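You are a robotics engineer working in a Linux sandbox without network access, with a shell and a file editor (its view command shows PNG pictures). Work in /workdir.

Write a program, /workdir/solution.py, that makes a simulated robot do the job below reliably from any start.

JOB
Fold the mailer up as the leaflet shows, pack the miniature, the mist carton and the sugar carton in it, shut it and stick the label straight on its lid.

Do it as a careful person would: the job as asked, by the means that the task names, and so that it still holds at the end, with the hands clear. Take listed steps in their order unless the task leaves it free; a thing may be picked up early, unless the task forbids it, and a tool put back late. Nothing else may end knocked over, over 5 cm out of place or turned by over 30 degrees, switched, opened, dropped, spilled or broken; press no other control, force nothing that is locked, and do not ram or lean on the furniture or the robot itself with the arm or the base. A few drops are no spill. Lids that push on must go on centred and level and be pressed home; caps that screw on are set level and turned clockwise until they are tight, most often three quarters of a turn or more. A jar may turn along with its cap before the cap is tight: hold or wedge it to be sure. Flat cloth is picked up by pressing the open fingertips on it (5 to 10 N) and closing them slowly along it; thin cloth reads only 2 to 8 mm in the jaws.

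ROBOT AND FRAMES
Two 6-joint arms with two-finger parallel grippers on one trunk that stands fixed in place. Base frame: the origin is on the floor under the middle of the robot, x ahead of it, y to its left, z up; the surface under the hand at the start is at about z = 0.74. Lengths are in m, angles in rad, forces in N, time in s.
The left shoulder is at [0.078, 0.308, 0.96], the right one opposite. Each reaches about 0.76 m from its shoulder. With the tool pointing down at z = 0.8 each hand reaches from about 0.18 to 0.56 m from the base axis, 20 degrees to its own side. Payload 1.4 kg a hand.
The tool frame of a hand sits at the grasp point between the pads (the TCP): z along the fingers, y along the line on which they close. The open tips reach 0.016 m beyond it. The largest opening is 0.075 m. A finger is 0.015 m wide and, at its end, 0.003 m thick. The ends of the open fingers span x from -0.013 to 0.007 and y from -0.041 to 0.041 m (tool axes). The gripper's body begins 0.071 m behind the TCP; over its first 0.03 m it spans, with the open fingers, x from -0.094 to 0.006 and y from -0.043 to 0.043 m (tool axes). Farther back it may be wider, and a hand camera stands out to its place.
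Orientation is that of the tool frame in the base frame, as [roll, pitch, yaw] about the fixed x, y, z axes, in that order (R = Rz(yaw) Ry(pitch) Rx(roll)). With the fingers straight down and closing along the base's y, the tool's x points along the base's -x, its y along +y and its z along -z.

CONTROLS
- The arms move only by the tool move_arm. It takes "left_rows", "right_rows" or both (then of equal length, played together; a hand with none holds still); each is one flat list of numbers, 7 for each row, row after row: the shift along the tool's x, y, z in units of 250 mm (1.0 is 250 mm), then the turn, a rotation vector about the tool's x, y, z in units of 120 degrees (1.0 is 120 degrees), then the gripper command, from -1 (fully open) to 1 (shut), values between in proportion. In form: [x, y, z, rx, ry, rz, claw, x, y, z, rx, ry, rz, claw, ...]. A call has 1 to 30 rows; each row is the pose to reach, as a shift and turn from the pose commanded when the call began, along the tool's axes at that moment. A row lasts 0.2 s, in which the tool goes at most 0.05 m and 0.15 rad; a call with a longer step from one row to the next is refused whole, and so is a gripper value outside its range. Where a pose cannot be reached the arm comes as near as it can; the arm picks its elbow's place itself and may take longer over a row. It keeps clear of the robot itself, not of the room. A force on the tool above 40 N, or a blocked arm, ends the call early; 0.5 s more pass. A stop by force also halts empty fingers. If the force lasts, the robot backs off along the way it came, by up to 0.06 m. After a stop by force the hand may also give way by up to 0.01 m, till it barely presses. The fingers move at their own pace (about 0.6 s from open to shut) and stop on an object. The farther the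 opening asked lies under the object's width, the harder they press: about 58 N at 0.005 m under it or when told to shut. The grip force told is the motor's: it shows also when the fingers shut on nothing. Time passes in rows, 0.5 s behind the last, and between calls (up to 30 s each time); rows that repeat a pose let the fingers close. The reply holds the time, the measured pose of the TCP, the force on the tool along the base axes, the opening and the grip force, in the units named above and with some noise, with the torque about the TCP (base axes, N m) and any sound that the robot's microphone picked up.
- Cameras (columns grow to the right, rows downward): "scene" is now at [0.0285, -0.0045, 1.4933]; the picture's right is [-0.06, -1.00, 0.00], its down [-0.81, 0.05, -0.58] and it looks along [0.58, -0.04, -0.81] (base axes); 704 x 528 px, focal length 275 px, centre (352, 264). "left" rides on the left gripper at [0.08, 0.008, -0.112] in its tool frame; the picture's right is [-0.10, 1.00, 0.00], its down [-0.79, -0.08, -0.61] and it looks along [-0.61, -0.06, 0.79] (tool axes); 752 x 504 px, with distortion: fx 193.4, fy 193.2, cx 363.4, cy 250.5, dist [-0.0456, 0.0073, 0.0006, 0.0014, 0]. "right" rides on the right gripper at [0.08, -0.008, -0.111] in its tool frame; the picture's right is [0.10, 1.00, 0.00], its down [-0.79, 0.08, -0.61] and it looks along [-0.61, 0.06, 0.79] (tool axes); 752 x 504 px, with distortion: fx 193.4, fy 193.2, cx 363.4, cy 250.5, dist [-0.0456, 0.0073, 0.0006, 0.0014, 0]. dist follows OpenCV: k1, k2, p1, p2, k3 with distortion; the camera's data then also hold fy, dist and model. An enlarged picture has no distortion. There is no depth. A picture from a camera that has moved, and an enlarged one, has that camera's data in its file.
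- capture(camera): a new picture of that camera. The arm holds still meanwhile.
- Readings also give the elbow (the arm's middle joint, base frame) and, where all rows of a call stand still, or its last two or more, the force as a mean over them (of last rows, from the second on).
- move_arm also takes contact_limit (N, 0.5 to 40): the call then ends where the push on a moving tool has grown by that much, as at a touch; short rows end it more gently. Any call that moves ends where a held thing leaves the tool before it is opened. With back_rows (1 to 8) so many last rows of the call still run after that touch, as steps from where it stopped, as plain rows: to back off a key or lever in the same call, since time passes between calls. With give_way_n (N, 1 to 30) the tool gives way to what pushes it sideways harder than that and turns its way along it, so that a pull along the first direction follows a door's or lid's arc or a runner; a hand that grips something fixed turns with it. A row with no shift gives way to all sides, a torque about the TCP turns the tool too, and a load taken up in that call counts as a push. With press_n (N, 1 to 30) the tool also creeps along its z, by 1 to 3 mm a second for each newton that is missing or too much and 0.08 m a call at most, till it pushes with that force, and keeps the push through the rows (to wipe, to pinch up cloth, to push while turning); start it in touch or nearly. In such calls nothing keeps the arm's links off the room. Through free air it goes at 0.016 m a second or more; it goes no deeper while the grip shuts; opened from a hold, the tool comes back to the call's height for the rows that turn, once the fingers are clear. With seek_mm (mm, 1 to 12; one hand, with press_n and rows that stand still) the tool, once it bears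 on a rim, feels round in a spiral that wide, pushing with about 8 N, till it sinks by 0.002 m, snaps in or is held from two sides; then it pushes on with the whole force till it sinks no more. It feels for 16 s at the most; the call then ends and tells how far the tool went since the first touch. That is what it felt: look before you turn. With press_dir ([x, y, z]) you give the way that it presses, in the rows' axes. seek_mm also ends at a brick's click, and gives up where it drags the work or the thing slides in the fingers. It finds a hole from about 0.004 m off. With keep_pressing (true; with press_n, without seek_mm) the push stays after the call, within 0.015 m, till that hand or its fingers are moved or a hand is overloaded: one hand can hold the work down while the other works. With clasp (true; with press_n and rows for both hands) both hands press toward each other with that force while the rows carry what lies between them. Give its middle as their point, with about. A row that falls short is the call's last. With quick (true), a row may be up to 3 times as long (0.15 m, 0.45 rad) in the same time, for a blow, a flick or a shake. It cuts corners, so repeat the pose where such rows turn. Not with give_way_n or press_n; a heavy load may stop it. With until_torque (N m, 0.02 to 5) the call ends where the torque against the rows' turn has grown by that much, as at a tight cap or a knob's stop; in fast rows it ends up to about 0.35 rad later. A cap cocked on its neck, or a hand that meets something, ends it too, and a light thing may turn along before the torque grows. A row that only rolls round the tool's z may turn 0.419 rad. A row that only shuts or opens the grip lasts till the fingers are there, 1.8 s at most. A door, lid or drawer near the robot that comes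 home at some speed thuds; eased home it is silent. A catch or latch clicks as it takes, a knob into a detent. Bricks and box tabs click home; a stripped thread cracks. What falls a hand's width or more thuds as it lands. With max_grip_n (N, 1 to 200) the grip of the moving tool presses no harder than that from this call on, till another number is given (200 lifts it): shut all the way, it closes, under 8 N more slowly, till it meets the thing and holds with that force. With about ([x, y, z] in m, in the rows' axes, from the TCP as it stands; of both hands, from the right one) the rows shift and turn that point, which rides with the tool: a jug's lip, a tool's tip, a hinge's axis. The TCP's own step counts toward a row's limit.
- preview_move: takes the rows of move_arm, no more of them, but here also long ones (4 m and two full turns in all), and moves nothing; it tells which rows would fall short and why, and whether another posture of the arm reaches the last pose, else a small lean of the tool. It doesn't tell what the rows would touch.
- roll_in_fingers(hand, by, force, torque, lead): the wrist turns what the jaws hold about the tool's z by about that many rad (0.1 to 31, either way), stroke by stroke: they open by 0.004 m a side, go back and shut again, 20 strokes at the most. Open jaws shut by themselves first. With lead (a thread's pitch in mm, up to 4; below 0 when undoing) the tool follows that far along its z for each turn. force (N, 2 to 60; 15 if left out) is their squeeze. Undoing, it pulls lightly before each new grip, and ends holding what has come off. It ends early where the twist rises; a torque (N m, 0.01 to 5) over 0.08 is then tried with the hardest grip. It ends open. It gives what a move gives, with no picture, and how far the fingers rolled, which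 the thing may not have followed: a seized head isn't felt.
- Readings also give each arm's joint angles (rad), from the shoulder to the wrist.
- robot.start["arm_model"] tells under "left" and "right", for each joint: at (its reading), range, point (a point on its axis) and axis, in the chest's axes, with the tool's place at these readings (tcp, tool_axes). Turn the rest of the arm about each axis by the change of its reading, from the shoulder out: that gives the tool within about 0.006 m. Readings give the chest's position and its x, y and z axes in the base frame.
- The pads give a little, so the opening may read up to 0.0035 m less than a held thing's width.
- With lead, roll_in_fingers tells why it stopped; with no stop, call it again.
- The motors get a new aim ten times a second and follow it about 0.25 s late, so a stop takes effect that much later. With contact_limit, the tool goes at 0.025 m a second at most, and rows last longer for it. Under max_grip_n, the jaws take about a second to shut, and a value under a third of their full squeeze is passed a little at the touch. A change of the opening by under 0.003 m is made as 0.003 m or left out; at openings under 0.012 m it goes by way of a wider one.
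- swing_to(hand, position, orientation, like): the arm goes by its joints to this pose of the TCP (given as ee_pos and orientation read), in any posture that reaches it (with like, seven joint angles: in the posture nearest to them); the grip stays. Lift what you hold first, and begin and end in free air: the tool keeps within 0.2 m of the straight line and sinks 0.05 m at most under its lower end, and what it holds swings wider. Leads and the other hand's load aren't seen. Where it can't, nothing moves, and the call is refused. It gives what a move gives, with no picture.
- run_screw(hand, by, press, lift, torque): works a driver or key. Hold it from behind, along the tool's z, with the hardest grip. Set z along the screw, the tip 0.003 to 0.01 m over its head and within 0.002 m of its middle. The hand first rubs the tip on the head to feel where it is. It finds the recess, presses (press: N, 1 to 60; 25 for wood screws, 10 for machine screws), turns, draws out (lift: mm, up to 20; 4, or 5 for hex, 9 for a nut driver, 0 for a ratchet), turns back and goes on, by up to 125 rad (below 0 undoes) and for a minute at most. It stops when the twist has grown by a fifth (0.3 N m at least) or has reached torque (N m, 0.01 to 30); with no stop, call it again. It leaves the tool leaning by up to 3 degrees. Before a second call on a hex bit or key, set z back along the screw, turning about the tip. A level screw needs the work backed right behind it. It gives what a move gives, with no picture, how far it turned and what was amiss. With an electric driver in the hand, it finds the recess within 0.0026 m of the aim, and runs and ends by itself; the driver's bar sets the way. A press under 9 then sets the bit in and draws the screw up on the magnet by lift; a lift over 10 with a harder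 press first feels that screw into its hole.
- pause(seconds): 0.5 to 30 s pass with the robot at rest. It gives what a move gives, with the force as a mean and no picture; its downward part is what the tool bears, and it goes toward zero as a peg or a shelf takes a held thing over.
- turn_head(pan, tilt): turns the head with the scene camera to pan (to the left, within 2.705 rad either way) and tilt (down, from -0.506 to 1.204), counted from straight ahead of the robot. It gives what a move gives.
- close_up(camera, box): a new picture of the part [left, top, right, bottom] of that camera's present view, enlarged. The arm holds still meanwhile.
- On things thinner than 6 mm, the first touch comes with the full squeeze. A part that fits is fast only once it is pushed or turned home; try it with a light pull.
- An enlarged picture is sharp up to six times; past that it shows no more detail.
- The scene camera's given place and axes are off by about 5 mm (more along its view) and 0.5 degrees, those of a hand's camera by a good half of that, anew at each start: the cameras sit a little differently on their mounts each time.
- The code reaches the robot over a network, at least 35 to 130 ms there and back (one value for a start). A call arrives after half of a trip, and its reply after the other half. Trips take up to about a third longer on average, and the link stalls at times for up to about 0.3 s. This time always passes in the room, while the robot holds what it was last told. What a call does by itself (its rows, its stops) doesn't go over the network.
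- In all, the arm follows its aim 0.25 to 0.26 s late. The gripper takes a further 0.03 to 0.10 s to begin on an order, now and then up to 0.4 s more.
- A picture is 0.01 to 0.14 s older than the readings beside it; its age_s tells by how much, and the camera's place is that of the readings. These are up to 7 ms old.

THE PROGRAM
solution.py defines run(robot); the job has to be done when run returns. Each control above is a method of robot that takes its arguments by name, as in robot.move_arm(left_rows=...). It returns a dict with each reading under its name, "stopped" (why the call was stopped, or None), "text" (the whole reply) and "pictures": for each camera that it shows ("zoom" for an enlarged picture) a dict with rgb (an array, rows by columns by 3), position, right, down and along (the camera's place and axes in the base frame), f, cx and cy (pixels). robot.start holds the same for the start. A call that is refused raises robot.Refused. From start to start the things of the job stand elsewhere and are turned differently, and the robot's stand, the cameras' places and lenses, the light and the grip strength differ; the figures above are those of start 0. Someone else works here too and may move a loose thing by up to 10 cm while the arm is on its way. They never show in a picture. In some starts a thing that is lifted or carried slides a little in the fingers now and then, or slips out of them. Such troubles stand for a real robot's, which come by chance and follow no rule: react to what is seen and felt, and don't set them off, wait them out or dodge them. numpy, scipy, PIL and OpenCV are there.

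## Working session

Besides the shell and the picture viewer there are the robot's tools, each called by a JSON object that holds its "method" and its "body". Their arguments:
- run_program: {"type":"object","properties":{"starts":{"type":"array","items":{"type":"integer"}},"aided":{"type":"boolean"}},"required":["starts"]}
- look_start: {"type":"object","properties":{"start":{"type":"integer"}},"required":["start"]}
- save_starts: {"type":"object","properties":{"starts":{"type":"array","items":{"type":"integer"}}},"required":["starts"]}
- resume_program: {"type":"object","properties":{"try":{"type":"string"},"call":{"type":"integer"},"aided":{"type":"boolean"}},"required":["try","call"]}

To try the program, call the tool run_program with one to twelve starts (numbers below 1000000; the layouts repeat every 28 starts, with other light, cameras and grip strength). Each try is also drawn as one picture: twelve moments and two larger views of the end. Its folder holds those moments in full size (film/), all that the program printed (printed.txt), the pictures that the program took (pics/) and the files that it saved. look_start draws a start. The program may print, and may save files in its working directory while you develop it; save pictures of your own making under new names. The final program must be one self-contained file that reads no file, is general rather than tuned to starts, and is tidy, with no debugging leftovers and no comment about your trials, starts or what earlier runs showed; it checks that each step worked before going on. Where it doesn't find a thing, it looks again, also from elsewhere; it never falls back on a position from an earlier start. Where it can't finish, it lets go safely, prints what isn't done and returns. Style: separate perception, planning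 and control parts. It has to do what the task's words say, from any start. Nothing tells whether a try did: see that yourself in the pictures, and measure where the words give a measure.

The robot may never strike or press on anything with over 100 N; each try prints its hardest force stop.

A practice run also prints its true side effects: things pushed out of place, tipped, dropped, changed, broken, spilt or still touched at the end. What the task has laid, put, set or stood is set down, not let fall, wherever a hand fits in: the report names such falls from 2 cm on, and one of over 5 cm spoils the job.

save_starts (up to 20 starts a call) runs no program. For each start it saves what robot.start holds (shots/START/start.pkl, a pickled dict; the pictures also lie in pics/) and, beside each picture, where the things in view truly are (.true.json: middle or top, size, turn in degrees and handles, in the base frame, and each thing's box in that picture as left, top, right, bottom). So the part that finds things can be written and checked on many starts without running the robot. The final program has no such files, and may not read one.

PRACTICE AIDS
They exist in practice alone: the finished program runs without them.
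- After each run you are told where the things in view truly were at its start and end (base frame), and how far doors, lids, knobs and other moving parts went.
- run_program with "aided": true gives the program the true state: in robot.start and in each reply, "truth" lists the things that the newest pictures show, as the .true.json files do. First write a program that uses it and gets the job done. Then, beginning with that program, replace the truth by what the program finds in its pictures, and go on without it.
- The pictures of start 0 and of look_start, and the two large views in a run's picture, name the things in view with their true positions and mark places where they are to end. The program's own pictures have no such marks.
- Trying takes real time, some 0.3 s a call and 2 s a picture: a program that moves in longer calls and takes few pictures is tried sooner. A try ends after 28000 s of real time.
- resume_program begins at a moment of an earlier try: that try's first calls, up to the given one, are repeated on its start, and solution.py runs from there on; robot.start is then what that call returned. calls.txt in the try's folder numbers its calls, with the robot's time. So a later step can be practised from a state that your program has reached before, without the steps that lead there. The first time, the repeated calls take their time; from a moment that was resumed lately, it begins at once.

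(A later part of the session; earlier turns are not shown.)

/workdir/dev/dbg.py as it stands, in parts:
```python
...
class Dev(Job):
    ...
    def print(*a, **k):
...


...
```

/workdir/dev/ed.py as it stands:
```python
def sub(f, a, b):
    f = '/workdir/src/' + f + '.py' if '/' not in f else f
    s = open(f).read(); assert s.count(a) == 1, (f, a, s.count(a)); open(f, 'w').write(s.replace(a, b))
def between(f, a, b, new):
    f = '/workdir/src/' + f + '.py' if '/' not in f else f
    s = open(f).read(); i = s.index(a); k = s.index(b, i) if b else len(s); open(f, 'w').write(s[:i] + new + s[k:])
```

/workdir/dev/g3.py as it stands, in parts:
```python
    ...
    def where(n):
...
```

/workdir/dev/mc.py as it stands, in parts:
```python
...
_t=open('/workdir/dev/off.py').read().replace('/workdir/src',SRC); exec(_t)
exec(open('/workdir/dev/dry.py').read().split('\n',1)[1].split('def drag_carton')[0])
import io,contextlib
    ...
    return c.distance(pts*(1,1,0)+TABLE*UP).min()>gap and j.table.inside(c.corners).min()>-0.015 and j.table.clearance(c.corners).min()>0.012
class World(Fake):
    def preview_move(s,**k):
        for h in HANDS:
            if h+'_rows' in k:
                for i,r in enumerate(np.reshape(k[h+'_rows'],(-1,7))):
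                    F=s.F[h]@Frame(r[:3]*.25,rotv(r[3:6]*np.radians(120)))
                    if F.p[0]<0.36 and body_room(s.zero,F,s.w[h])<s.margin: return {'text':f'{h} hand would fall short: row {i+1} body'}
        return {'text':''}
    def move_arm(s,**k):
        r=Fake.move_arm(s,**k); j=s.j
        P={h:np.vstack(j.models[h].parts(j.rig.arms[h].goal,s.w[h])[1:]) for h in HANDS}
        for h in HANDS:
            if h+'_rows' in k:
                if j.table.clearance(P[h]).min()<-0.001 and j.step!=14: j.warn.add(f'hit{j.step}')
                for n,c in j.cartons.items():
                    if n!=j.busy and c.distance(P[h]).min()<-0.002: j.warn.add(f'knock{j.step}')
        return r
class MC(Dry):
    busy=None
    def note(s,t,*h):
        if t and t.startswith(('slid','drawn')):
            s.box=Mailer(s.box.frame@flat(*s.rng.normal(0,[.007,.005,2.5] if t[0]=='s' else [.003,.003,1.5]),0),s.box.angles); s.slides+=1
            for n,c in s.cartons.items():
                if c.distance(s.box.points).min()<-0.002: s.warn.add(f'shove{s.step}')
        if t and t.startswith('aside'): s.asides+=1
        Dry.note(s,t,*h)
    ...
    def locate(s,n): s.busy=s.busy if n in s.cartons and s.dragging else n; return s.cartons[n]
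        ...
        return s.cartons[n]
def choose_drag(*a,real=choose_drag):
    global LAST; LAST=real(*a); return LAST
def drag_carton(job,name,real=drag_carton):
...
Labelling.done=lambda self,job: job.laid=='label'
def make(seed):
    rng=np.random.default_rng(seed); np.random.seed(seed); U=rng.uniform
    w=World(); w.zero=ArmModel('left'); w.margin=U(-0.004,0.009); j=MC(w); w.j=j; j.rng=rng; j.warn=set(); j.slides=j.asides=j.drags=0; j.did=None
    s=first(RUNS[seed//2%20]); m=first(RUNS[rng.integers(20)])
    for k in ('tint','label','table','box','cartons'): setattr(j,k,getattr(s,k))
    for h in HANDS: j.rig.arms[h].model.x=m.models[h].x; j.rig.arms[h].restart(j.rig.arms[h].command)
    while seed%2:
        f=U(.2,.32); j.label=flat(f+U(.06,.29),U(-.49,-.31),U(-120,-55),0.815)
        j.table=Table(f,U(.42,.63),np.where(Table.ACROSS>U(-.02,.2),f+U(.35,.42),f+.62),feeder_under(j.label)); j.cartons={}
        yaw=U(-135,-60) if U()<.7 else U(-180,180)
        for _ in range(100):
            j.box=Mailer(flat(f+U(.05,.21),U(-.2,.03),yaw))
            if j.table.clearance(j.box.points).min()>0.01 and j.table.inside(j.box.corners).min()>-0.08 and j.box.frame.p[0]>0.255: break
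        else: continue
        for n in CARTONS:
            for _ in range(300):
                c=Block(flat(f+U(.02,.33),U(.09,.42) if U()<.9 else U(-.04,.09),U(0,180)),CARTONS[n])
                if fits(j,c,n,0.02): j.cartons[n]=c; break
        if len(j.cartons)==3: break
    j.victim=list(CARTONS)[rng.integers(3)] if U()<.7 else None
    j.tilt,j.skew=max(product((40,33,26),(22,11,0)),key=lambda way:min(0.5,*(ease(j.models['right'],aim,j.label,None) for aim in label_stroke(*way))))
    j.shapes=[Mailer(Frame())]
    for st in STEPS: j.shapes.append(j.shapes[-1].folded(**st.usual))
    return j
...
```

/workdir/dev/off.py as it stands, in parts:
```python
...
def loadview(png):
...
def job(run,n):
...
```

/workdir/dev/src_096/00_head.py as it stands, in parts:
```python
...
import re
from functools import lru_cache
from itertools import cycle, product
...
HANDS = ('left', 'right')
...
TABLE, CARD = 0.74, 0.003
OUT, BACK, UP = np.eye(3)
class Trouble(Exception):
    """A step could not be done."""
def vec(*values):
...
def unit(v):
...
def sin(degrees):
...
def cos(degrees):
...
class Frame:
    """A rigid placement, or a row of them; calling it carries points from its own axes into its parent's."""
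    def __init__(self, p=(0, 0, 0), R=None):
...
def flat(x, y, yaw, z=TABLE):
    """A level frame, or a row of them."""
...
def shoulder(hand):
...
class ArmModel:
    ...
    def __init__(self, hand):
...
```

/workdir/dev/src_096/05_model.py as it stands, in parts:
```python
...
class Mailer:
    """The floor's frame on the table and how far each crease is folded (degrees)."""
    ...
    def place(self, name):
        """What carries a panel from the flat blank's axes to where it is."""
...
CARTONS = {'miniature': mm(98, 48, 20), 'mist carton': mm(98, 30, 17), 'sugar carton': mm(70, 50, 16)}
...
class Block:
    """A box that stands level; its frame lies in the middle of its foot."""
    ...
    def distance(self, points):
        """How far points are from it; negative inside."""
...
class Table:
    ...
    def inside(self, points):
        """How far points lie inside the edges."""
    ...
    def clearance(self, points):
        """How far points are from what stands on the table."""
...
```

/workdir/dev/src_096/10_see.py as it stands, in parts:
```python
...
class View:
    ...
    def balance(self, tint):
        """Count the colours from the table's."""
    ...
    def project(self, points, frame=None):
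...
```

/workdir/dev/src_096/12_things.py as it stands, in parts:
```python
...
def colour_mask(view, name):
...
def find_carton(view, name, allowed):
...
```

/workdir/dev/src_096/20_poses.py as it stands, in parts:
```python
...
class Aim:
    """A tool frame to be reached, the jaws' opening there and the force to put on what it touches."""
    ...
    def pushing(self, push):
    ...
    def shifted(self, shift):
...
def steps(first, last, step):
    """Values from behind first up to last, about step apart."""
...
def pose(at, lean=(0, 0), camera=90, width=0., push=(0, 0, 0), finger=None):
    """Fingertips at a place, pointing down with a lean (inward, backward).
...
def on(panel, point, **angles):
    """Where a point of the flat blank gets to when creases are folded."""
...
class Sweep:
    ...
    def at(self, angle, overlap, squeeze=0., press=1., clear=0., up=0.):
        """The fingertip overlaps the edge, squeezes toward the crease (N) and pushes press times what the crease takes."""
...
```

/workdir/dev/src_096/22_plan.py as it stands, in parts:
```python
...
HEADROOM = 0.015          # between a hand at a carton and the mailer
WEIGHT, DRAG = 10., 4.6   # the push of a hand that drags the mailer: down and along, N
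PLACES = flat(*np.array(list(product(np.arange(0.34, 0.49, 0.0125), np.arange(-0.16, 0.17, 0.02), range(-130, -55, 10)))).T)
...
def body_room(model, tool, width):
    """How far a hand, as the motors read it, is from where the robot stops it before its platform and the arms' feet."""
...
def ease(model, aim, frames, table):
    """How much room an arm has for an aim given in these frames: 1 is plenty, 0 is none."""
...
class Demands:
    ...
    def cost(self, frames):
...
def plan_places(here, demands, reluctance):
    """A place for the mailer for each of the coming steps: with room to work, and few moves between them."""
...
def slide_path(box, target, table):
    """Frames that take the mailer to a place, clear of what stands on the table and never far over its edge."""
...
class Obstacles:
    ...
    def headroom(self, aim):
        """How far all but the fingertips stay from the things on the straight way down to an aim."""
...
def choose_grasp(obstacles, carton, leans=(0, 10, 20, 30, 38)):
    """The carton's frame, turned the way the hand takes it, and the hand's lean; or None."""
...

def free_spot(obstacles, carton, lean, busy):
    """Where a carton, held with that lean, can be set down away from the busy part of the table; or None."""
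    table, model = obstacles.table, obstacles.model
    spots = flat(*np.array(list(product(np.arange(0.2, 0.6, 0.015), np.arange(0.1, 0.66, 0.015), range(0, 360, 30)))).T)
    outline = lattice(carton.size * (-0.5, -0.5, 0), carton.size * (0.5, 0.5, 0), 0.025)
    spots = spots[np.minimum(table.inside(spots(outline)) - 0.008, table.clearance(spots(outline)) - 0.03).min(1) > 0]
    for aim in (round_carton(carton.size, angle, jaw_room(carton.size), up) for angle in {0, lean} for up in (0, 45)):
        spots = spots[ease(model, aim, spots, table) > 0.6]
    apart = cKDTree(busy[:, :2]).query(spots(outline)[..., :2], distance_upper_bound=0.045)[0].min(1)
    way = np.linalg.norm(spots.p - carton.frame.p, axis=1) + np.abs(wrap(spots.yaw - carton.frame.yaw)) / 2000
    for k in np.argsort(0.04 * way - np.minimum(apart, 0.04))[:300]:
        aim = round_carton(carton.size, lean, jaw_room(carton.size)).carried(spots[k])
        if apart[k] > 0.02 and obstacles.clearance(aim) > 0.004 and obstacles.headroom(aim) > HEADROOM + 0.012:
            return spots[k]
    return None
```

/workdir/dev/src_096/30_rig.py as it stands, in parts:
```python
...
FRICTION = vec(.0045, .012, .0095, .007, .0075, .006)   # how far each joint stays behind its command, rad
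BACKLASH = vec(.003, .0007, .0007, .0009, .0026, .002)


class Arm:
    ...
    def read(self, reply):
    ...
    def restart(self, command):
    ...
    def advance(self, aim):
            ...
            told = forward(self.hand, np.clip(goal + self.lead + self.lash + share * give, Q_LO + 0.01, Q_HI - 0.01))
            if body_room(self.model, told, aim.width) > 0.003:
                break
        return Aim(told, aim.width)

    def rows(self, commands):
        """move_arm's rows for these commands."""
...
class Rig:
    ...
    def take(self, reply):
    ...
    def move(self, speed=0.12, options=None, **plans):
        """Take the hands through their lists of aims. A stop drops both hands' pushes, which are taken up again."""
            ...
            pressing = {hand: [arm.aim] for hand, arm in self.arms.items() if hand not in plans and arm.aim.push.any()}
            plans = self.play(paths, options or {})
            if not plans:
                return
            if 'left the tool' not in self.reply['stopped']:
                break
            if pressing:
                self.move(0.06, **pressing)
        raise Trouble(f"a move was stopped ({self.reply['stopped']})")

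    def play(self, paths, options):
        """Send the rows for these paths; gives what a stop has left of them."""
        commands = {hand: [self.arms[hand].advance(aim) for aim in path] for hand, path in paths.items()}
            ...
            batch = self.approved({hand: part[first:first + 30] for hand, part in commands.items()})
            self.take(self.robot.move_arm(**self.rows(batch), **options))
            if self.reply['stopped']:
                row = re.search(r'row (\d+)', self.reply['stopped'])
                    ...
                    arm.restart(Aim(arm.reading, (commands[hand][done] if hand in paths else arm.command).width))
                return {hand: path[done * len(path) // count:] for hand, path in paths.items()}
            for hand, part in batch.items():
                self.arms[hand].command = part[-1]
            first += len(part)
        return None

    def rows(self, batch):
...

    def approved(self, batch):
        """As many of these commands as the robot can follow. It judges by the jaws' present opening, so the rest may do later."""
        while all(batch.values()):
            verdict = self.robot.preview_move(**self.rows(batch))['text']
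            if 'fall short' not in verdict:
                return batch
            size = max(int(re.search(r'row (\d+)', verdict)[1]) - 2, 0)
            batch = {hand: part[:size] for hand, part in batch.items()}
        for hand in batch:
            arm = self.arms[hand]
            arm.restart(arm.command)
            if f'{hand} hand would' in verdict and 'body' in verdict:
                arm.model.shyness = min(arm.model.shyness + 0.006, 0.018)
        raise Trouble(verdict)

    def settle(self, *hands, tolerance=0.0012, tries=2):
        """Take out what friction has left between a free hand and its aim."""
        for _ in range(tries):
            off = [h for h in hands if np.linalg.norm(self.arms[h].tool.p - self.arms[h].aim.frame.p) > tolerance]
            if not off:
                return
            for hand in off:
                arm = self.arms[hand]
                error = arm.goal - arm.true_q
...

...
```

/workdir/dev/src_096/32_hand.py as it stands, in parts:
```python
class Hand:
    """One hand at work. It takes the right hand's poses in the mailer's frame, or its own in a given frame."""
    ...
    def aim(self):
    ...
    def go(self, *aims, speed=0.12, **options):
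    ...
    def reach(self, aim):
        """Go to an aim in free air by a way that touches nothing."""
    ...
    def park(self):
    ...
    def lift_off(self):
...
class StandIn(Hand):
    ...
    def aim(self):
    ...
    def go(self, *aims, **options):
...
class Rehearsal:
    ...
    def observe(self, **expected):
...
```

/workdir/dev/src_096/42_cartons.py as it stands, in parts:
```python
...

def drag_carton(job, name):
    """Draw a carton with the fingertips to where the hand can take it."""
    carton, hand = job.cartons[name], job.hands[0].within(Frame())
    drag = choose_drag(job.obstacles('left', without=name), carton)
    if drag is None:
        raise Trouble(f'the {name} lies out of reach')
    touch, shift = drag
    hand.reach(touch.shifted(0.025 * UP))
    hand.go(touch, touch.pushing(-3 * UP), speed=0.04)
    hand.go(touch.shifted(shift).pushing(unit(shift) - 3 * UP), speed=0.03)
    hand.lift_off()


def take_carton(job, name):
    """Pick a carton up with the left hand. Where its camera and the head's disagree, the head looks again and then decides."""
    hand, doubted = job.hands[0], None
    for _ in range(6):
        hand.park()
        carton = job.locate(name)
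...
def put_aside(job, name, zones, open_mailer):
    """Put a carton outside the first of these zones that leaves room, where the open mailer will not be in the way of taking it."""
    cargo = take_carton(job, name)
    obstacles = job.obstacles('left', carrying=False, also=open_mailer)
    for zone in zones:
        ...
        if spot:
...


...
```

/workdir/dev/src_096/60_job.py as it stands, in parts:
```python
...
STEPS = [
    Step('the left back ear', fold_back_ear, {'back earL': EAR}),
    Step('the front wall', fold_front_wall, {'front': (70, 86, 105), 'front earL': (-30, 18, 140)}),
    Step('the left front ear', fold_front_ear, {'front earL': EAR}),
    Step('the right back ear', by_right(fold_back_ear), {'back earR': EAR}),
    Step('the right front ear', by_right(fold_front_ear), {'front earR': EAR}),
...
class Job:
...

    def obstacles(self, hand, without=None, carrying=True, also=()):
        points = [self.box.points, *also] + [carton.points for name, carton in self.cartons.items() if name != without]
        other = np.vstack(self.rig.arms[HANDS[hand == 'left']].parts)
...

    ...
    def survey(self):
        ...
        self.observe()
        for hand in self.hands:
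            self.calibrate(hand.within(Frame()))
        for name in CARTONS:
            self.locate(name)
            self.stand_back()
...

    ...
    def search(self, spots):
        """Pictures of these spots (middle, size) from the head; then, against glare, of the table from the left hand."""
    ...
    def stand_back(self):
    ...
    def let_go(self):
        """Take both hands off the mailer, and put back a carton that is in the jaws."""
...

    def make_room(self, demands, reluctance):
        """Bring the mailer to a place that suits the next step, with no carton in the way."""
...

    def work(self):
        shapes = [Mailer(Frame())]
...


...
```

```bash
cd /workdir && cat > /tmp/e.py <<'E'
exec(open('/workdir/dev/ed.py').read())
sub('30_rig','''            if body_room(self.model, told, aim.width) > 0.003:
                break
        return Aim(told, aim.width)
''','''            room = body_room(self.model, told, aim.width) - 0.003
            if room > 0:
                break
        return Aim(told, aim.width).shifted(vec(max(-room, 0), 0, 0))
''')
sub('30_rig','''            plans = self.play(paths, options or {})
            if not plans:
                return
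            if 'left the tool' not in self.reply['stopped']:
                break
            if pressing:
                self.move(0.06, **pressing)
        raise Trouble(f"a move was stopped ({self.reply['stopped']})")
''','''            plans, hitch = self.play(paths, options or {})
            if not plans:
                return
            if hitch != TOO_CLOSE and 'left the tool' not in hitch:
                break
            if pressing:
                self.move(0.06, **pressing)
        raise Trouble(f'a move was stopped ({hitch})')
''')
sub('30_rig','gives what a stop has left of them."""','gives what a stop has left of them, and its reason."""')
sub('30_rig','''            self.take(self.robot.move_arm(**self.rows(batch), **options))
''','''            if batch is None:
                return {hand: path[first * len(path) // count:] for hand, path in paths.items()}, TOO_CLOSE
            self.take(self.robot.move_arm(**self.rows(batch), **options))
''')
sub('30_rig','''len(path) // count:] for hand, path in paths.items()}
''','''len(path) // count:] for hand, path in paths.items()}, self.reply['stopped']
''')
sub('30_rig','''            first += len(part)
        return None
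''','''            first += len(part)
        return None, None
''')
between('30_rig','    def approved','    def settle','''    def approved(self, batch):
        """As many of these commands as the robot can follow; it judges by the jaws' present opening, so the rest may do later.

        None where a hand comes too close to the robot's body; that hand keeps farther off from then on."""
        while True:
            verdict = self.robot.preview_move(**self.rows(batch))['text']
            if 'fall short' not in verdict:
                return batch
            row = int(re.search(r'row (\\d+)', verdict)[1])
            if row <= 2:
                break
            batch = {hand: part[:row - 2] for hand, part in batch.items()}
        for hand in batch:
            self.arms[hand].restart(self.arms[hand].command)
        for hand, part in batch.items():
            model = self.arms[hand].model
            room = body_room(model, part[row - 1].frame, self.arms[hand].width)
            if f'{hand} hand would' in verdict and 'body' in verdict and room + model.shyness < 0.018:
                model.shyness += max(room, 0) + 0.002
                return None
        raise Trouble(verdict)

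''')
sub('30_rig','''BACKLASH = vec(.003, .0007, .0007, .0009, .0026, .002)
''','''BACKLASH = vec(.003, .0007, .0007, .0009, .0026, .002)
TOO_CLOSE = 'a hand comes too close to the robot'
''')
between('22_plan','def choose_drag','def free_spot','''def helpful_shifts(obstacles, carton):
    """Shifts of a carton, the best first: it touches nothing, and it can be taken afterwards or at least lies nearer."""
    table, here = obstacles.table, carton.frame.p
    gap = min(0.006, obstacles.things.query(carton.points)[0].min() - 0.001)
    room = min(0., table.clearance(carton.points).min() - 0.001)
    rated = []
    for length, heading in product((0.04, 0.07, 0.1, 0.15), range(0, 360, 20)):
        shift = length * vec(cos(heading), sin(heading), 0)
        swept = np.vstack([carton.points + s * shift for s in steps(0, 1.1, 0.2)])
        if table.clearance(swept).min() > room and table.inside(here + shift) > 0.03:
            taken = all(choose_grasp(obstacles, Block(Frame(s * shift) @ carton.frame, carton.size)) for s in (1, 0.7))
            merit = 1 - length if taken else np.linalg.norm(HANDY - here) - np.linalg.norm(HANDY - here - shift)
            if merit > 0.025:
                rated.append((merit + (obstacles.things.query(swept, distance_upper_bound=0.01)[0].min() > gap), shift))
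    return [shift for _, shift in sorted(rated, key=lambda pair: -pair[0])]


def choose_drag(obstacles, carton):
    """A hand, its touch on a carton that cannot be taken where it lies, and the shift to give it; or None."""
    def room(hand, touch, shift):
        way = flat(*np.outer((0, 0.3, 0.6, 1), shift[:2]).T, np.zeros(4), 0.)
        near = obstacles[hand]
        least = min(ease(near.model, touch.shifted(up * UP), way, near.table).min() for up in (0, 0.025))
        if least < 0.3 or near.clearance(touch) < 0.01:
            return 0.
        return min(least, *(0.3 * near.headroom(touch.shifted(p)) / HEADROOM for p in np.unique(way.p, axis=0)))

    top = 1000 * carton.frame(carton.size * UP)
    ways = [pose(top, (lean * cos(side), lean * sin(side)), camera) for lean, side, camera in product((15, 35, 55), *[range(0, 360, 45)] * 2)]
    rated = [(room(hand, touch, np.zeros(3)), hand, touch) for touch in ways for hand in HANDS]
    rated = sorted((entry for entry in rated if entry[0] > 0.3), key=lambda entry: -min(entry[0], 0.6))[:40]
    for shift in helpful_shifts(obstacles['left'], carton) if rated else ():
        for _, hand, touch in rated:
            if room(hand, touch, shift) > 0.3:
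                return hand, touch, shift
    return None


def within_reach(obstacles, carton):
    return bool(choose_grasp(obstacles['left'], carton) or choose_drag(obstacles, carton))


def place_apart(demands, carton):
    """The place at which the mailer leaves the hands most room at a carton."""
    apart = np.linalg.norm(PLACES(demands.shape.points[::8])[..., :2] - carton.frame.p[:2], axis=-1).min(1)
    clear = demands.table.clearance(PLACES(demands.corners)).min(1) > 0.01
    return PLACES[np.argmax(clear + np.minimum(apart, 0.2) - 0.001 * demands.costs)]


''')
sub('22_plan','''WEIGHT, DRAG =''','''HANDY = vec(0.36, 0.3, TABLE)   # where the left hand takes a carton most easily
WEIGHT, DRAG =''')
between('42_cartons','def drag_carton','def take_carton','''def drag_carton(job, name):
    """Draw a carton with the fingertips toward where the left hand can take it."""
    drag = choose_drag({hand: job.obstacles(hand, without=name) for hand in HANDS}, job.cartons[name])
    if drag is None:
        raise Trouble(f'the {name} lies out of reach')
    side, touch, shift = drag
    hand = Hand(job, side, Frame())
    hand.reach(touch.shifted(0.025 * UP))
    hand.go(touch, touch.pushing(-3 * UP), speed=0.04)
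    hand.go(touch.shifted(shift).pushing(unit(shift) - 3 * UP), speed=0.03)
    hand.lift_off()
    hand.park()
    job.observe()
    for other in job.cartons:
        job.locate(other)


''')
sub('60_job','''carrying=True, also=()):
        points = [self.box.points, *also] + [''','''carrying=True, mailer=None):
        points = (mailer or [self.box.points]) + [''')
sub('42_cartons','carrying=False, also=open_mailer)','carrying=False, mailer=[job.box.points, *open_mailer])')
sub('60_job','''        for hand in self.hands:
            hand.park()

''','''        """Park the hands; the left one waits for the right if that bars its way."""
        with suppress(Trouble):
            self.hands[0].park()
        for hand in self.hands[::-1]:
            hand.park()

''')
sub('00_head','from functools','from contextlib import suppress\nfrom functools')
between('60_job','    def make_room','    def work','''    def clear_cartons(self, places, demands):
        """Put aside the cartons that are in the way or could not be taken beside the open mailer; gives one that no hand gets at."""
        path = slide_path(self.box, places[0], self.table)
        now = np.vstack([*path(Mailer(Frame(), self.box.angles).points[::2]), places[0](demands[0].footprint)])
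        later = np.vstack([now, *(place(step.footprint) for place, step in zip(places, demands))])
        open_mailer = [place(step.shape.points) for place, step in zip(places, demands) if step.fetches]
        barred = None
        for name in sorted(self.cartons, key=lambda name: np.linalg.norm(self.cartons[name].frame.p - shoulder('left'))):
            carton = self.cartons[name]
            if carton.distance(now).min() < 0.015 or not choose_grasp(self.obstacles('left', name, mailer=open_mailer), carton):
                if within_reach({hand: self.obstacles(hand, name) for hand in HANDS}, carton):
                    put_aside(self, name, (later, now), open_mailer)
                else:
                    barred = carton
        return barred

    def make_room(self, demands, reluctance):
        """Bring the mailer to a place that suits the next step, with no carton in the way."""
        for moves in range(12):
            places = plan_places(self.box.frame, demands, reluctance + 0.5 * moves)
            self.note('places ' + ' '.join(f'{p.p[0]*1000:.0f},{p.p[1]*1000:.0f},{p.yaw:.0f}:{d.cost(Frame([p.p],[p.R]))[0]:.1f}' for p, d in zip(places, demands)) if len(demands) == len(STEPS) and moves == 0 else None)
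            stays = np.allclose(places[0].p, self.box.frame.p) and np.allclose(places[0].R, self.box.frame.R)
            try:
                barred = self.clear_cartons(places, demands)
                if stays and not barred:
                    return
                self.note(barred and f'barred {barred.frame.p}')
                (move_by_wall if self.box.stands_open else slide)(self, place_apart(demands[0], barred) if barred else places[0])
                self.stand_back()
                self.observe()
            except Trouble as trouble:
                print(f'making room: {trouble}')
                self.let_go()
        raise Trouble('the mailer cannot be brought to its place')

''')
sub('/workdir/dev/mc.py',"    def note(s,t,*h):\n","    def note(s,t,*h):\n        if h: return\n")
E
python3 /tmp/e.py; sed -n '/^def flat/,/^$/p' src/00_head.py; cat > dev/mc.sh <<'E'
# mc.sh first last
cd /workdir; A=$1; B=$2; M=$(( (A+B)/2 ))
timeout 570 python3 dev/mc.py $A $M > /tmp/mc0.txt 2>&1 & timeout 570 python3 dev/mc.py $M $B > /tmp/mc1.txt 2>&1; wait
sh dev/mcs.sh
E
cat > dev/mcs.sh <<'E'
cat /tmp/mc0.txt /tmp/mc1.txt > /tmp/mc.txt; echo "$(grep -c ' ok ' /tmp/mc.txt) ok of $(wc -l < /tmp/mc.txt)"
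grep -vE "ok s[0-9] a[0-4] d[0-2] cpu[0-9]+$" /tmp/mc.txt | sed 's/the step "[^"]*" does not succeed//; s/the //g; s/ carton//g; s/ cpu[0-9]*//' | cut -c1-150 | head -${1:-40}
E
python3 dev/mc.py v 16 | cut -c1-200
```

```text
def flat(x, y, yaw, z=TABLE):
    """A level frame, or a row of them."""
    x, y, yaw, z = np.broadcast_arrays(x, y, yaw, z)
    return Frame(np.stack([x, y, z], -1), Rotation.from_rotvec(np.radians(yaw)[..., None] * UP).as_matrix())

front 0.23 left 0.48 [0.85 0.75 0.62 0.62 0.64] box 0.33,-0.16,-113 label 0.48,-0.42,-77 0.34,0.32,33 0.53,-0.02,42 0.52,0.21,114 margin 0.003
   0 places 403,-100,-90:1.1 403,-100,-90:0.0 403,-100,-90:0.0 403,-100,-80:0.0 403,-100,-80:0.0 403,-100,-80:0.0 415,-100,-110:0.1 390,-20,-90:0.0 390,-20,-90:0.0 390,-20,-90:0.0 390,-20,-90:0.0 390,
drag mist carton right [0.0069 0.0394 0.    ] [ 0.18  0.18 -0.97]
DISTURB mist carton [ 0.6152 -0.0277  0.74  ] 29
drag mist carton right [-0.0766  0.0643  0.    ] [ 0.39  0.39 -0.84]
   0 aside mist carton [0.485 0.34  0.74 ] -150
   0 slid 13/13 to [ 0.403 -0.1  ] -90
   0 slid 5/5 to [ 0.403 -0.1  ] -90
   3 slid 6/6 to [ 0.403 -0.1  ] -80
   6 drawn 11/11 to [ 0.428 -0.12 ] -110
   7 drawn 12/12 to [ 0.39 -0.02] -90
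   8 drawn 4/4 to [ 0.39 -0.02] -90
   9 drawn 4/4 to [ 0.39 -0.02] -90
   12 drawn 6/6 to [ 0.428 -0.04 ] -90
16 ok s8 a1 d2 cpu18
```

```bash
cd /workdir; sh dev/mc.sh 0 70
```

```text
68 ok of 69
7 ok s5 a4 d3
14 ok s11 a2 d0
20 ok s11 a2 d0 knock5
23 ok s14 a2 d0
24 FAIL@7  s4 a5 d0 knock1 knock5 [left hand cannot reach [ 0.403 -0.004  0.]x4
25 ok s6 a1 d0 hit0
27 ok s20 a1 d1 hit5
34 ok s9 a2 d2 pushed
39 ok s10 a2 d0
41 ok s14 a3 d1
43 ok s19 a1 d0
49 ok s10 a2 d1
55 ok s10 a3 d0
56 ok s8 a1 d3
58 ok s7 a2 d1 [there is no room for sugar]x1
64 ok s9 a1 d0 knock5 knock7 [left hand cannot reach [ 0.392 -0.028  0.]x1
65 ok s20 a5 d0 hit5 [ear slips in jaws]x1 [there is no room for miniature]x1
67 ok s11 a1 d0
```

```bash
cd /workdir && (python3 dev/mc.py v 24 27 > /tmp/a.txt & python3 dev/mc.py v 43 23 14 > /tmp/b.txt; wait); cat /tmp/a.txt /tmp/b.txt | sed 's/  */ /g; s/ 0.74 *\]/]/' | tr '\n' ';' | sed 's/front 0/\n\nfront 0/g' | cut -c1-1400
```

```text
front 0.25 left 0.53 [0.89 0.88 0.68 0.65 0.65] box 0.41,-0.01,-156 label 0.31,-0.43,-67 0.30,0.28,140 0.55,0.23,102 0.43,0.35,74 margin 0.000; 0 places 403,-0,-90:0.0 403,-0,-90:0.0 403,-0,-90:0.0 403,-0,-90:0.0 403,-0,-90:0.0 390,-40,-80:0.1 415,60,-90:0.0 403,-0,-90:0.0 403,-0,-90:0.0 403,-0,-90:0.0 403,-0,-90:0.2 403,-0,-90:0.1 403,-0,-90:0.0 403,-0,-90:0.0 403,-0,-90:0.5;DISTURB mist carton [0.4747 0.2313] 105; 0 aside mist carton [0.515 0.31] 90; 0 slid 17/17 to [ 0.403 -0. ] -90; 3 slid 8/8 to [ 0.403 -0.08 ] -80; 6 drawn 11/11 to [0.415 0.06 ] -90; 7 drawn 7/7 to [ 0.403 -0. ] -90;packing the miniature: the left hand cannot reach [ 0.403 -0.004 0.926]; 7 aside miniature [0.303 0.283] 140;packing the miniature: the left hand cannot reach [ 0.403 -0.004 0.926]; 7 aside miniature [0.303 0.283] 140;packing the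 miniature: the left hand cannot reach [ 0.403 -0.004 0.926]; 7 aside miniature [0.303 0.283] 140;packing the miniature: the left hand cannot reach [ 0.403 -0.004 0.926]; 7 aside miniature [0.303 0.283] 140;24 FAIL@7 the step "packing the miniature" does not succeed s4 a5 d0 cpu10 knock1 knock5;

front 0.21 left 0.42 [0.83 0.66 0.59 0.59 0.59] box 0.35,0.03,-35 label 0.35,-0.32,-69 0.25,0.33,74 0.50,0.41,1 0.38,0.36,5 margin 0.005; 0 places 340,-20,-100:5.9 378,-20,-110:33.1 390,-0,-130:1.3 340,40,-130:1.1 365,-80,-110:2.7 365,-80,-110:40.4 428,160,-100:0.0 415,-0,-90:0.0 415,-0,-90:0.0 415,-0,-90:0.0 365,60,-80:0.1 365,60,-80:0.1 390,20,-80:0.1 390,20,-80:0.0 390,20,-80:0.1; 0 slid 19/19 to [ 0.34 -0.02] -100; 0 slid 4/4 to [ 0.34 -0.02] -100; 0 slid 4/4 to [ 0.34 -0.02] -100; 1 slid 7/7 to [ 0.378 -0.02 ] -110;drag miniature left [0.04 0. 0. ] [-0.26 0. -0.97];DISTURB miniature [0.2802 0.2817] 77; 2 aside miniature [0.275 0.34] -90; 2 slid 7/7 to [ 0.39 -0. ] -130; 2 slid 5/5 to [ 0.39 -0. ] -130; 2 slid 4/4 to [ 0.39 -0. ] -130; 3 slid 7/7 to [0.34 0.04] -130; 4 slid 13/13 to [ 0.365 -0.08 ] -110; 4 slid 5/5 to [ 0.365 -0.08 ] -110; 4 slid 4/4 to [ 0.365 -0.08 ] -110; 4 slid 4/4 to [ 0.365 -0.08 ] -110; 4 slid 4/4 to [ 0.365 -0.08 ] -110; 4 slid 5/5 to [ 0.365 -0.08 ] -110; 4 slid 5/5 to [ 0.365 -0.08 ] -110; 4 slid 4/4 to [ 0.365 -0.08 ] -110; 6 drawn 18/18 to [0.428 0.16 ] -100; 7 drawn 13/13 to [ 0.415 -0. ] -90; 10 drawn 10/10 to [0.365 0.06 ] -80; 12 drawn 6/6 to [0.39 0.02] -80;27 ok s20 a1 d1 cpu26 hit5;

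front 0.20 left 0.58 [0.82 0.7 0.58 0.58 0.58] box 0.30,-0.10,-63 label 0.46,-0.38,-105 0.39,0.40,107 0.46,0.20,54 0.26,0.26,55 margin 0.004; 0 places 365,-80,-90:0.4 365,-80,-90:0.1 365,-80,-90:0.1 365,-80,-90:0.2 365,-80,-90:0.1 403,-100,-80:1.2 415,-80,-110:0.1 390,-0,-80:0.1 390,-0,-80:0.0 390,-0,-80:0.0 390,-0,-80:0.0 403,-0,-90:0.0 403,-0,-90:0.0 403,-0,-90:0.0 403,-0,-90:1.0; 0 aside mist carton [0.5 0.355] -60; 0 slid 12/12 to [ 0.365 -0.08 ] -90; 1 slid 5/5 to [ 0.378 -0.06 ] -90; 1 slid 4/4 to [ 0.378 -0.06 ] -90; 1 slid 4/4 to [ 0.378 -0.06 ] -90; 2 slid 4/4 to [ 0.378 -0.06 ] -90; 2 slid 4/4 to [ 0.378 -0.06 ] -90; 2 slid 4/4 to [ 0.378 -0.06 ] -90; 3 slid 5/5 to [ 0.378 -0.06 ] -90; 3 slid 4/4 to [ 0.378 -0.06 ] -90; 4 slid 6/6 to [ 0.403 -0.08 ] -100; 4 slid 4/4 to [ 0.403 -0.08 ] -100; 5 slid 7/7 to [ 0.403 -0.1 ] -80; 5 slid 5/5 to [ 0.402 -0.1 ] -80; 5 slid 4/4 to [ 0.403 -0.1 ] -80; 6 drawn 9/9 to [ 0.415 -0.08 ] -110; 7 drawn 13/13 to [ 0.39 -0. ] -80;DISTURB miniature [0.3097 0.4254] 124; 11 drawn 6/6 to [ 0.403 -0. ] -90; 12 drawn 5/5 to [ 0.415 -0.02 ] -90; 13 drawn 6/6 to [ 0.415 -0.02 ] -80;43 ok s19 a1 d0 cpu21;

front 0.22 left 0.46 [0.84 0.71 0.62 0.62 0.62] box 0.31,-0.06,-104 label 0.30,-0.37,-65 0.47,0.40,114 0.50,0.17,29 0.39,0.24,123 margin 0.005; 0 places 353,-20,-100:0.2 365,-20,-100:0.1 365,-20,-100:0.1 365,-20,-100:0.2 365,-20,-100:0.1 378,-60,-70:1.5 403,120,-90:0.0 378,-20,-90:0.1 378,-20,-90:0.1 378,-20,-90:0.1 378,-20,-90:0.0 378,-20,-90:0.0 415,-20,-90:0.0 415,-20,-90:0.0 415,-20,-90:0.2; 0 aside sugar carton [0.365 0.37] 150;DISTURB mist carton [0.49 0.0788] 24; 0 aside mist carton [0.47 0.265] 150; 0 slid 7/7 to [ 0.353 -0.02 ] -100; 0 slid 5/5 to [ 0.353 -0.02 ] -100; 0 slid 4/4 to [ 0.353 -0.02 ] -100; 0 slid 4/4 to [ 0.353 -0.02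 ] -100; 1 slid 5/5 to [ 0.365 -0.02 ] -100; 2 slid 4/4 to [ 0.365 -0.02 ] -100; 2 slid 4/4 to [ 0.365 -0.02 ] -100; 3 slid 6/6 to [ 0.365 -0.02 ] -100; 3 slid 5/5 to [ 0.365 -0.02 ] -100; 5 slid 10/10 to [ 0.378 -0.06 ] -70; 5 slid 5/5 to [ 0.378 -0.06 ] -70; 6 drawn 15/15 to [0.403 0.12 ] -90; 7 drawn 11/11 to [ 0.378 -0.02 ] -90; 11 drawn 6/6 to [ 0.403 -0. ] -90;23 ok s14 a2 d0 cpu18;

front 0.27 left 0.50 [0.89 0.68 0.63 0.63 0.64] box 0.38,-0.12,-82 label 0.42,-0.43,-62 0.47,0.24,125 0.54,0.09,145 0.37,0.38,6 margin 0.007; 0 places 390,-80,-90:0.5 390,-80,-90:0.0 378,-80,-90:0.0 378,-80,-90:0.1 415,-80,-90:0.0 415,-80,-90:0.0 428,60,-90:0.0 390,-0,-90:0.0 390,-0,-90:0.0 390,-0,-90:0.0 390,-0,-90:0.0 390,-0,-90:0.1 390,-0,-90:0.0 390,-0,-90:0.0 390,-0,-90:0.9; 0 aside mist carton [0.5 0.37] 120; 0 slid 7/7 to [ 0.39 -0.08] -90; 0 slid 5/5 to [ 0.39 -0.08] -90; 2 slid 5/5 to [ 0.378 -0.08 ] -90; 3 slid 5/5 to [ 0.365 -0.08 ] -90; 4 slid 6/6 to [ 0.415 -0.08 ] -90; 4 slid 4/4 to [ 0.415 -0.08 ] -90; 5 aside miniature [0.335 0.295] 180; 6 drawn 11/11 to [0.428 0.06 ] -90; 7 drawn 7/7 to [ 0.39 -0. ] -90; 8 drawn 4/4 to [ 0.39 -0. ] -90; 9 drawn 4/4 to [ 0.39 -0. ] -90; 12 drawn 5/5 to [ 0.415 -0.02 ] -90;14 ok s11 a2 d0 cpu15;
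```

```bash
cd /workdir && cat > /tmp/e.py <<'E'
exec(open('/workdir/dev/ed.py').read())
M='/workdir/dev/mc.py'
sub(M,"j.warn.add(f'hit{j.step}')","j.warn.add(f'hit{j.step}'); print('   HIT',h,where(),round(j.table.clearance(P[h]).min(),3),P[h][j.table.clearance(P[h]).argmin()])")
sub(M,"j.warn.add(f'knock{j.step}')","j.warn.add(f'knock{j.step}'); print('   KNOCK',n,h,where(),round(c.distance(P[h]).min(),3),P[h][c.distance(P[h]).argmin()],c.distance(P[h]).argmin())")
sub(M,"class World","def where(): return [f'{f.name}:{f.lineno}' for f in traceback.extract_stack() if '/4' in f.filename]\nclass World")
sub(M,"[.007,.005,2.5] if t[0]=='s' else","([.008,.005,2.5] if int(t.split()[1].split('/')[0])>6 else [.003,.003,1.2]) if t[0]=='s' else")
sub(M,"def make(seed):","def _init(self,*a):\n    Exception.__init__(self,*a)\n    if os.environ.get('TB'): print('   AT',where())\nTrouble.__init__=_init\ndef make(seed):")
E
python3 /tmp/e.py; sed -i 's/(\[.008,.005,2.5\] if/([.007,.005,2.5] if/' dev/mc.py; (TB=1 python3 dev/mc.py v 24 20 > /tmp/a.txt & TB=1 python3 dev/mc.py v 64 25 65 > /tmp/b.txt; wait); cat /tmp/a.txt /tmp/b.txt | grep -E "KNOCK|HIT|AT|^[0-9]|: " | grep -v places | uniq | cut -c1-170 | head -50
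```

```text
   KNOCK miniature left ['fold_front_wall:80', 'tilt_front_wall:61'] -0.006 [0.3178 0.2747 0.8317] 779
   KNOCK miniature left ['fold_front_wall:80', 'tilt_front_wall:61'] -0.007 [0.3178 0.2747 0.8267] 779
   KNOCK miniature left ['fold_front_wall:80', 'tilt_front_wall:61'] -0.007 [0.3178 0.2747 0.8297] 779
   KNOCK miniature left ['fold_first_side:206', 'stand_side_up:143'] -0.008 [0.2983 0.2842 0.8112] 868
   AT ['lay_in:110']
packing the miniature: the left hand cannot reach [ 0.403 -0.004  0.926]
   AT ['lay_in:110']
packing the miniature: the left hand cannot reach [ 0.403 -0.004  0.926]
   AT ['lay_in:110']
packing the miniature: the left hand cannot reach [ 0.403 -0.004  0.926]
   AT ['lay_in:110']
packing the miniature: the left hand cannot reach [ 0.403 -0.004  0.926]
   AT []
24 FAIL@7 the step "packing the miniature" does not succeed s4 a5 d0 cpu11 knock1 knock5
   KNOCK miniature left ['fold_first_side:206', 'stand_side_up:143'] -0.008 [0.3481 0.3102 0.8112] 868
20 ok s11 a2 d0 cpu16 knock5
   KNOCK miniature left ['fold_first_side:206', 'stand_side_up:143'] -0.009 [0.3091 0.2774 0.8292] 849
   KNOCK miniature left ['move_by_wall:333', 'grip_box:239'] -0.004 [0.3209 0.2731 0.8224] 831
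   KNOCK miniature left ['move_by_wall:333', 'grip_box:240'] -0.004 [0.3209 0.2731 0.8224] 831
   AT ['lay_in:110']
packing the miniature: the left hand cannot reach [ 0.392 -0.028  0.926]
64 ok s9 a1 d0 cpu14 knock5 knock7
   HIT left ['fold_back_ear:52', 'swing_over:36'] -0.002 [0.6145 0.1539 0.908 ]
25 ok s6 a1 d0 cpu13 hit0
   HIT left ['fold_first_side:206', 'stand_side_up:140'] -0.018 [0.6443 0.2808 0.8835]
   HIT left ['fold_first_side:206', 'stand_side_up:143'] -0.024 [0.6443 0.2808 0.8416]
   HIT left ['fold_first_side:206', 'stand_side_up:144'] -0.009 [0.6341 0.2316 0.872 ]
   HIT left ['fold_first_side:206', 'stand_side_up:153'] -0.018 [0.6443 0.2808 0.8835]
   HIT left ['fold_first_side:206', 'stand_side_up:140'] -0.018 [0.6443 0.2808 0.8835]
   HIT left ['fold_first_side:206', 'stand_side_up:143'] -0.024 [0.6443 0.2808 0.8416]
   HIT left ['fold_first_side:206', 'stand_side_up:144'] -0.009 [0.6341 0.2316 0.872 ]
   HIT left ['fold_first_side:206', 'stand_side_up:153'] -0.018 [0.6443 0.2808 0.8835]
   HIT left ['fold_first_side:206', 'stand_side_up:140'] -0.018 [0.6443 0.2808 0.8835]
   HIT left ['fold_first_side:206', 'stand_side_up:143'] -0.024 [0.6443 0.2808 0.8416]
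   HIT left ['fold_first_side:206', 'stand_side_up:144'] -0.009 [0.6341 0.2316 0.872 ]
   HIT left ['fold_first_side:206', 'stand_side_up:153'] -0.018 [0.6443 0.2808 0.8835]
   HIT left ['fold_first_side:206', 'stand_side_up:140'] -0.018 [0.6443 0.2808 0.8835]
   HIT left ['fold_first_side:206', 'stand_side_up:143'] -0.024 [0.6443 0.2808 0.8416]
   HIT left ['fold_first_side:206', 'stand_side_up:144'] -0.009 [0.6341 0.2316 0.872 ]
   HIT left ['fold_first_side:206', 'stand_side_up:153'] -0.018 [0.6443 0.2808 0.8835]
   AT ['fold_first_side:209']
the back and left walls: the ear slips in the jaws
   HIT left [] -0.018 [0.6443 0.2808 0.8835]
   HIT left [] -0.016 [0.6494 0.3072 0.9294]
   AT ['put_aside:102']
making room: there is no room for the miniature
   HIT left ['fold_first_side:206', 'stand_side_up:140'] -0.018 [0.6443 0.2808 0.8835]
   HIT left ['fold_first_side:206', 'stand_side_up:143'] -0.024 [0.6443 0.2808 0.8416]
   HIT left ['fold_first_side:206', 'stand_side_up:144'] -0.009 [0.6341 0.2316 0.872 ]
65 ok s14 a4 d0 cpu23 hit5
```

```bash
cd /workdir && sed -n 1,60p src/12_things.py; cat > /tmp/a.py <<'E'
exec(open('/workdir/dev/off.py').read())
for d in sorted(glob.glob('/workdir/runs/0[789]*')):
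    fs=glob.glob(d+'/state*.pkl'); r=os.path.basename(d)
    if int(r[:3])<76 or not fs: continue
    for n in sorted(int(f.split('state')[-1][:-4]) for f in fs)[:1]:
        try: j=job(r,n)
        except Exception as e: continue
        for k,c in j.cartons.items():
            if not np.allclose(c.size,CARTONS[k]): print(r,n,k,c.size,c.frame.p)
E
python3 /tmp/a.py
```

```text
def table_tint(view):
    """The colour that most of the table has in this picture."""
    pixels = view.project(lattice((0.3, -0.5, TABLE), (0.7, 0.5, TABLE), 0.008))
    column, row = pixels[view.shows(pixels)].astype(int).T
    red, yellow, light = (image[row, column] for image in (view.red, view.yellow, view.light))
    usable = (light > 70) & ~view.glaring[row, column] & (yellow > 0.05)
    colours = np.c_[red, yellow][usable][::4]
    near = np.abs(colours[:, None] - colours).max(2) < 0.025
    crowded = near.sum(1) > 0.3 * near.sum(1).max()
    least_brown = colours.sum(1) < colours[crowded].sum(1).min() + 0.11
    return np.median(colours[crowded & least_brown], 0)


def colour_mask(view, name):
    if name == 'label':
        white = view.light * ((view.yellow < -0.06) & (view.red < 0.03))
        return white > np.maximum(95, 0.75 * cv2.dilate(white, np.ones((121, 121))))
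    if name == 'mist carton':
        return (view.red < -0.15) & (view.yellow > -0.08) & (view.light > 35)
    reddish = (view.red - np.minimum(view.yellow, 0.22) > 0.09) & (view.red > 0.12) & (view.light > 25)
    blue = np.exp(-0.16 - view.yellow)
    hue = (1 - blue) / np.maximum(np.exp(0.07 + view.red) - blue, 1e-3)
    return reddish & ((hue < 0.2) == (name == 'sugar carton'))


def fit_block(view, outline, size, base):
    """The block of that size, standing at that height, whose outline in the picture is most like this one."""
    outline = np.float32(outline)
    area = cv2.contourArea(outline)

    def mismatch(x):
        hull = cv2.convexHull(np.float32(view.project(Block(Frame([*x[:2] / 1000, base], rz(x[2])), size).corners)))
        common = cv2.intersectConvexConvex(hull, outline)[0]
        return 1 - common / (area + cv2.contourArea(hull) - common)

    middle, sides, turn = cv2.minAreaRect(np.float32(1000 * view.cast(outline, base + size[2] / 2)[:, :2]))
    start = vec(*middle, turn + 90 * (sides[0] < sides[1]) - 90 * (size[0] < size[1]))
    fit = minimize(mismatch, start, method='Nelder-Mead',
                   options={'initial_simplex': start + np.r_[np.zeros((1, 3)), 4 * np.eye(3)], 'xatol': 0.1, 'fatol': 1e-3})
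    return 1 - fit.fun, Block(Frame([*fit.x[:2] / 1000, base], rz(fit.x[2])), size)


def find_block(view, name, sizes, base, allowed):
    """The best match for a thing, resting in one of these ways, among the patches of its colour; or None."""
    mask = colour_mask(view, name).astype(np.uint8)
    mask = cv2.morphologyEx(cv2.morphologyEx(mask, cv2.MORPH_OPEN, np.ones((3, 3))), cv2.MORPH_CLOSE, np.ones((5, 5)))
    best = (0.72, None)
    for contour in cv2.findContours(mask, cv2.RETR_EXTERNAL, cv2.CHAIN_APPROX_SIMPLE)[0]:
        outline = cv2.convexHull(contour)[:, 0]
        ground = view.cast(outline, base)
        if 0.4 < cv2.contourArea(np.float32(ground[:, :2])) / (sizes[0][0] * sizes[0][1]) < 4 and allowed(ground.mean(0)):
            for k, size in enumerate(sizes):
                match, block = fit_block(view, outline, size, base)
                best = max(best, (match - 0.05 * (k > 0), block), key=lambda pair: pair[0])
    return best[1]


def find_carton(view, name, allowed):
080_start10 66 miniature [0.048 0.02  0.098] [0.3809 0.1872 0.74  ]
083_start152 74 miniature [0.048 0.02  0.098] [0.3034 0.2827 0.74  ]
```

```bash
cd /workdir && sed -n 60,97p src/12_things.py; cat > /tmp/a.py <<'E'
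exec(open('/workdir/dev/off.py').read())
R=[]; real=fit_block
def fit_block(*a):
    r=real(*a); M.append(r[0]); return r
for d in sorted(glob.glob('/workdir/runs/0[789]*')):
    fs=glob.glob(d+'/state*.pkl'); r=os.path.basename(d)
    if int(r[:3])<76 or not fs: continue
    n=min(int(f.split('state')[-1][:-4]) for f in fs)
    if n>120: continue
    j=job(r,n); P=sorted(glob.glob(d+'/pics/0??_*.png')); k=max(i for i,p in enumerate(P) if 'right' in p)
    for name,p in zip(CARTONS,P[k+1:k+4]):
        if 'zoom' not in p: continue
        v=loadview(p); v.frame=j.rig.eye_error@v.frame; v.balance(j.tint); M=[]
        find_carton(v,name,lambda q:np.linalg.norm(q-j.cartons[name].frame.p)<0.06)
        if M: R.append((round(M[0]-max(M[1:3]),3),r,name[:4],np.round(M[:3],2).tolist()))
R.sort(); print(len(R)); [print(x) for x in R[:10]]
E
python3 /tmp/a.py
```

```text
def find_carton(view, name, allowed):
    length, width, height = CARTONS[name]
    return find_block(view, name, [(length, width, height), (length, height, width), (width, height, length)], TABLE, allowed)


def find_label(view):
    """The label's frame on its feeder, y toward the end that lies on it; or None."""
    def light(points):
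        return np.median(view.sample(view.light, view.project(points)))

    def on_dark(middle):
        return min(light(middle + mm(45 * cos(a), 45 * sin(a), 0)[None]) for a in range(0, 360, 45)) < 0.62 * light(middle[None])

    def grey_share(frame):
        return np.mean(view.yellow[view.covered(feeder_under(frame).corners)] < -0.08)

    block = find_block(view, 'label', [LABEL], TABLE + FEEDER[2], on_dark)
    if block is None:
        return None
    frame = max((block.frame, block.frame @ Frame(R=rz(180))), key=grey_share)
    return frame if light(frame(lattice(mm(-45, 45, 0), mm(45, 100, 0), 0.01))) < 0.7 * light(frame.p[None]) else None


def find_table(view, blank, feeder):
    """How far the bare table reaches round the blank."""
    bare = (view.light > 60) & (view.yellow < 0.06) & (view.red < 0.04)
    bare &= np.where(view.glaring, view.yellow > -0.1, (view.yellow > -0.06) & (view.red > -0.04))
    on_it = view.covered(feeder.corners, *(Mailer(blank).outline(name) for name in PANELS))
    bare |= cv2.dilate(on_it.astype(np.uint8), np.ones((9, 9))) > 0
    xs = np.arange(0.1, 1.0, 0.005)
    bare, seen = view.rectified(bare.astype(np.uint8), Frame([0, 0, TABLE]), xs, Table.ACROSS)
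    patches = cv2.connectedComponents(cv2.morphologyEx(bare & seen, cv2.MORPH_OPEN, np.ones((3, 3))))[1]
    top = binary_fill_holes(patches == patches[np.searchsorted(Table.ACROSS, blank.p[1]), np.searchsorted(xs, blank.p[0])])
    columns = top[:, xs < 0.5].sum(1) > 15
    front = np.median(xs[top[columns].argmax(1)])
    behind = xs > 0.45
    far = grey_closing(xs[behind][np.argmin(np.c_[top[:, behind][:, :-1], np.zeros(len(top))], 1)], 25)
    return Table(front, Table.ACROSS[columns].max(), far, feeder)Traceback (most recent call last):
  File "/tmp/a.py", line 14, in <module>
    find_carton(v,name,lambda q:np.linalg.norm(q-j.cartons[name].frame.p)<0.06)
    ~~~~~~~~~~~^^^^^^^^^^^^^^^^^^^^^^^^^^^^^^^^^^^^^^^^^^^^^^^^^^^^^^^^^^^^^^^^
  File "/workdir/src/12_things.py", line 62, in find_carton
    return find_block(view, name, [(length, width, height), (length, height, width), (width, height, length)], TABLE, allowed)
  File "/workdir/src/12_things.py", line 53, in find_block
    if 0.4 < cv2.contourArea(np.float32(ground[:, :2])) / (sizes[0][0] * sizes[0][1]) < 4 and allowed(ground.mean(0)):
                                                                                              ~~~~~~~^^^^^^^^^^^^^^^^
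  File "/tmp/a.py", line 14, in <lambda>
    find_carton(v,name,lambda q:np.linalg.norm(q-j.cartons[name].frame.p)<0.06)
                                                 ~~~~~~~~~^^^^^^
KeyError: 'sugar carton'
```

```bash
cd /workdir && sed -i "s/if 'zoom' not in p: continue/if 'zoom' not in p or name not in j.cartons: continue/; s/if M: R.append((/if M: R.append((/; s/np.round(M\[:3\],2).tolist())/np.round(M[:3],2).tolist(),p[-12:])/" /tmp/a.py; python3 /tmp/a.py
```

```text
121
(np.float64(-0.156), '083_start152', 'mini', [0.67, 0.5, 0.82], '086_zoom.png')
(np.float64(-0.131), '083_start140', 'mini', [0.33, 0.4, 0.46], '075_zoom.png')
(np.float64(-0.106), '080_start10', 'mini', [0.7, 0.48, 0.81], '075_zoom.png')
(np.float64(-0.017), '080_start74', 'mist', [0.82, 0.84, 0.25], '086_zoom.png')
(np.float64(-0.006), '083_start152', 'mist', [0.94, 0.95, 0.27], '087_zoom.png')
(np.float64(-0.002), '083_start144', 'suga', [0.94, 0.63, 0.94], '080_zoom.png')
(np.float64(-0.001), '087_start186', 'mist', [0.93, 0.93, 0.28], '086_zoom.png')
(np.float64(0.002), '080_start9', 'mist', [0.95, 0.94, 0.27], '076_zoom.png')
(np.float64(0.004), '083_start153', 'mist', [0.95, 0.94, 0.25], '077_zoom.png')
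(np.float64(0.006), '087_start144', 'suga', [0.94, 0.63, 0.94], '084_zoom.png')
```

```bash
cd /workdir && cat > /tmp/a.py <<'E'
exec(open('/workdir/dev/off.py').read())
rows=[]
for r,p in (('083_start152','086'),('083_start140',None),('080_start10','075')):
    d='/workdir/runs/'+r; n=min(int(f.split('state')[-1][:-4]) for f in glob.glob(d+'/state*.pkl')); j=job(r,n)
    P=sorted(glob.glob(d+'/pics/0??_*.png')); k=max(i for i,p in enumerate(P) if 'right' in p); p=P[k+1]
    v=loadview(p); v.frame=j.rig.eye_error@v.frame; v.balance(j.tint); u=v.project(j.cartons['miniature'].frame.p).astype(int)
    sl=np.s_[max(u[1]-80,0):u[1]+80,max(u[0]-80,0):u[0]+80]
    m=np.dstack([colour_mask(v,'miniature')*0,colour_mask(v,'miniature')*255,colour_mask(v,'sugar carton')*255]).astype(np.uint8)
    rows.append(np.vstack([cv2.resize(x[sl],(320,320)) for x in (cv2.imread(p),m)]))
cv2.imwrite('/workdir/pics/m.png',np.hstack(rows))
E
python3 /tmp/a.py
```

```text
(no output)
```

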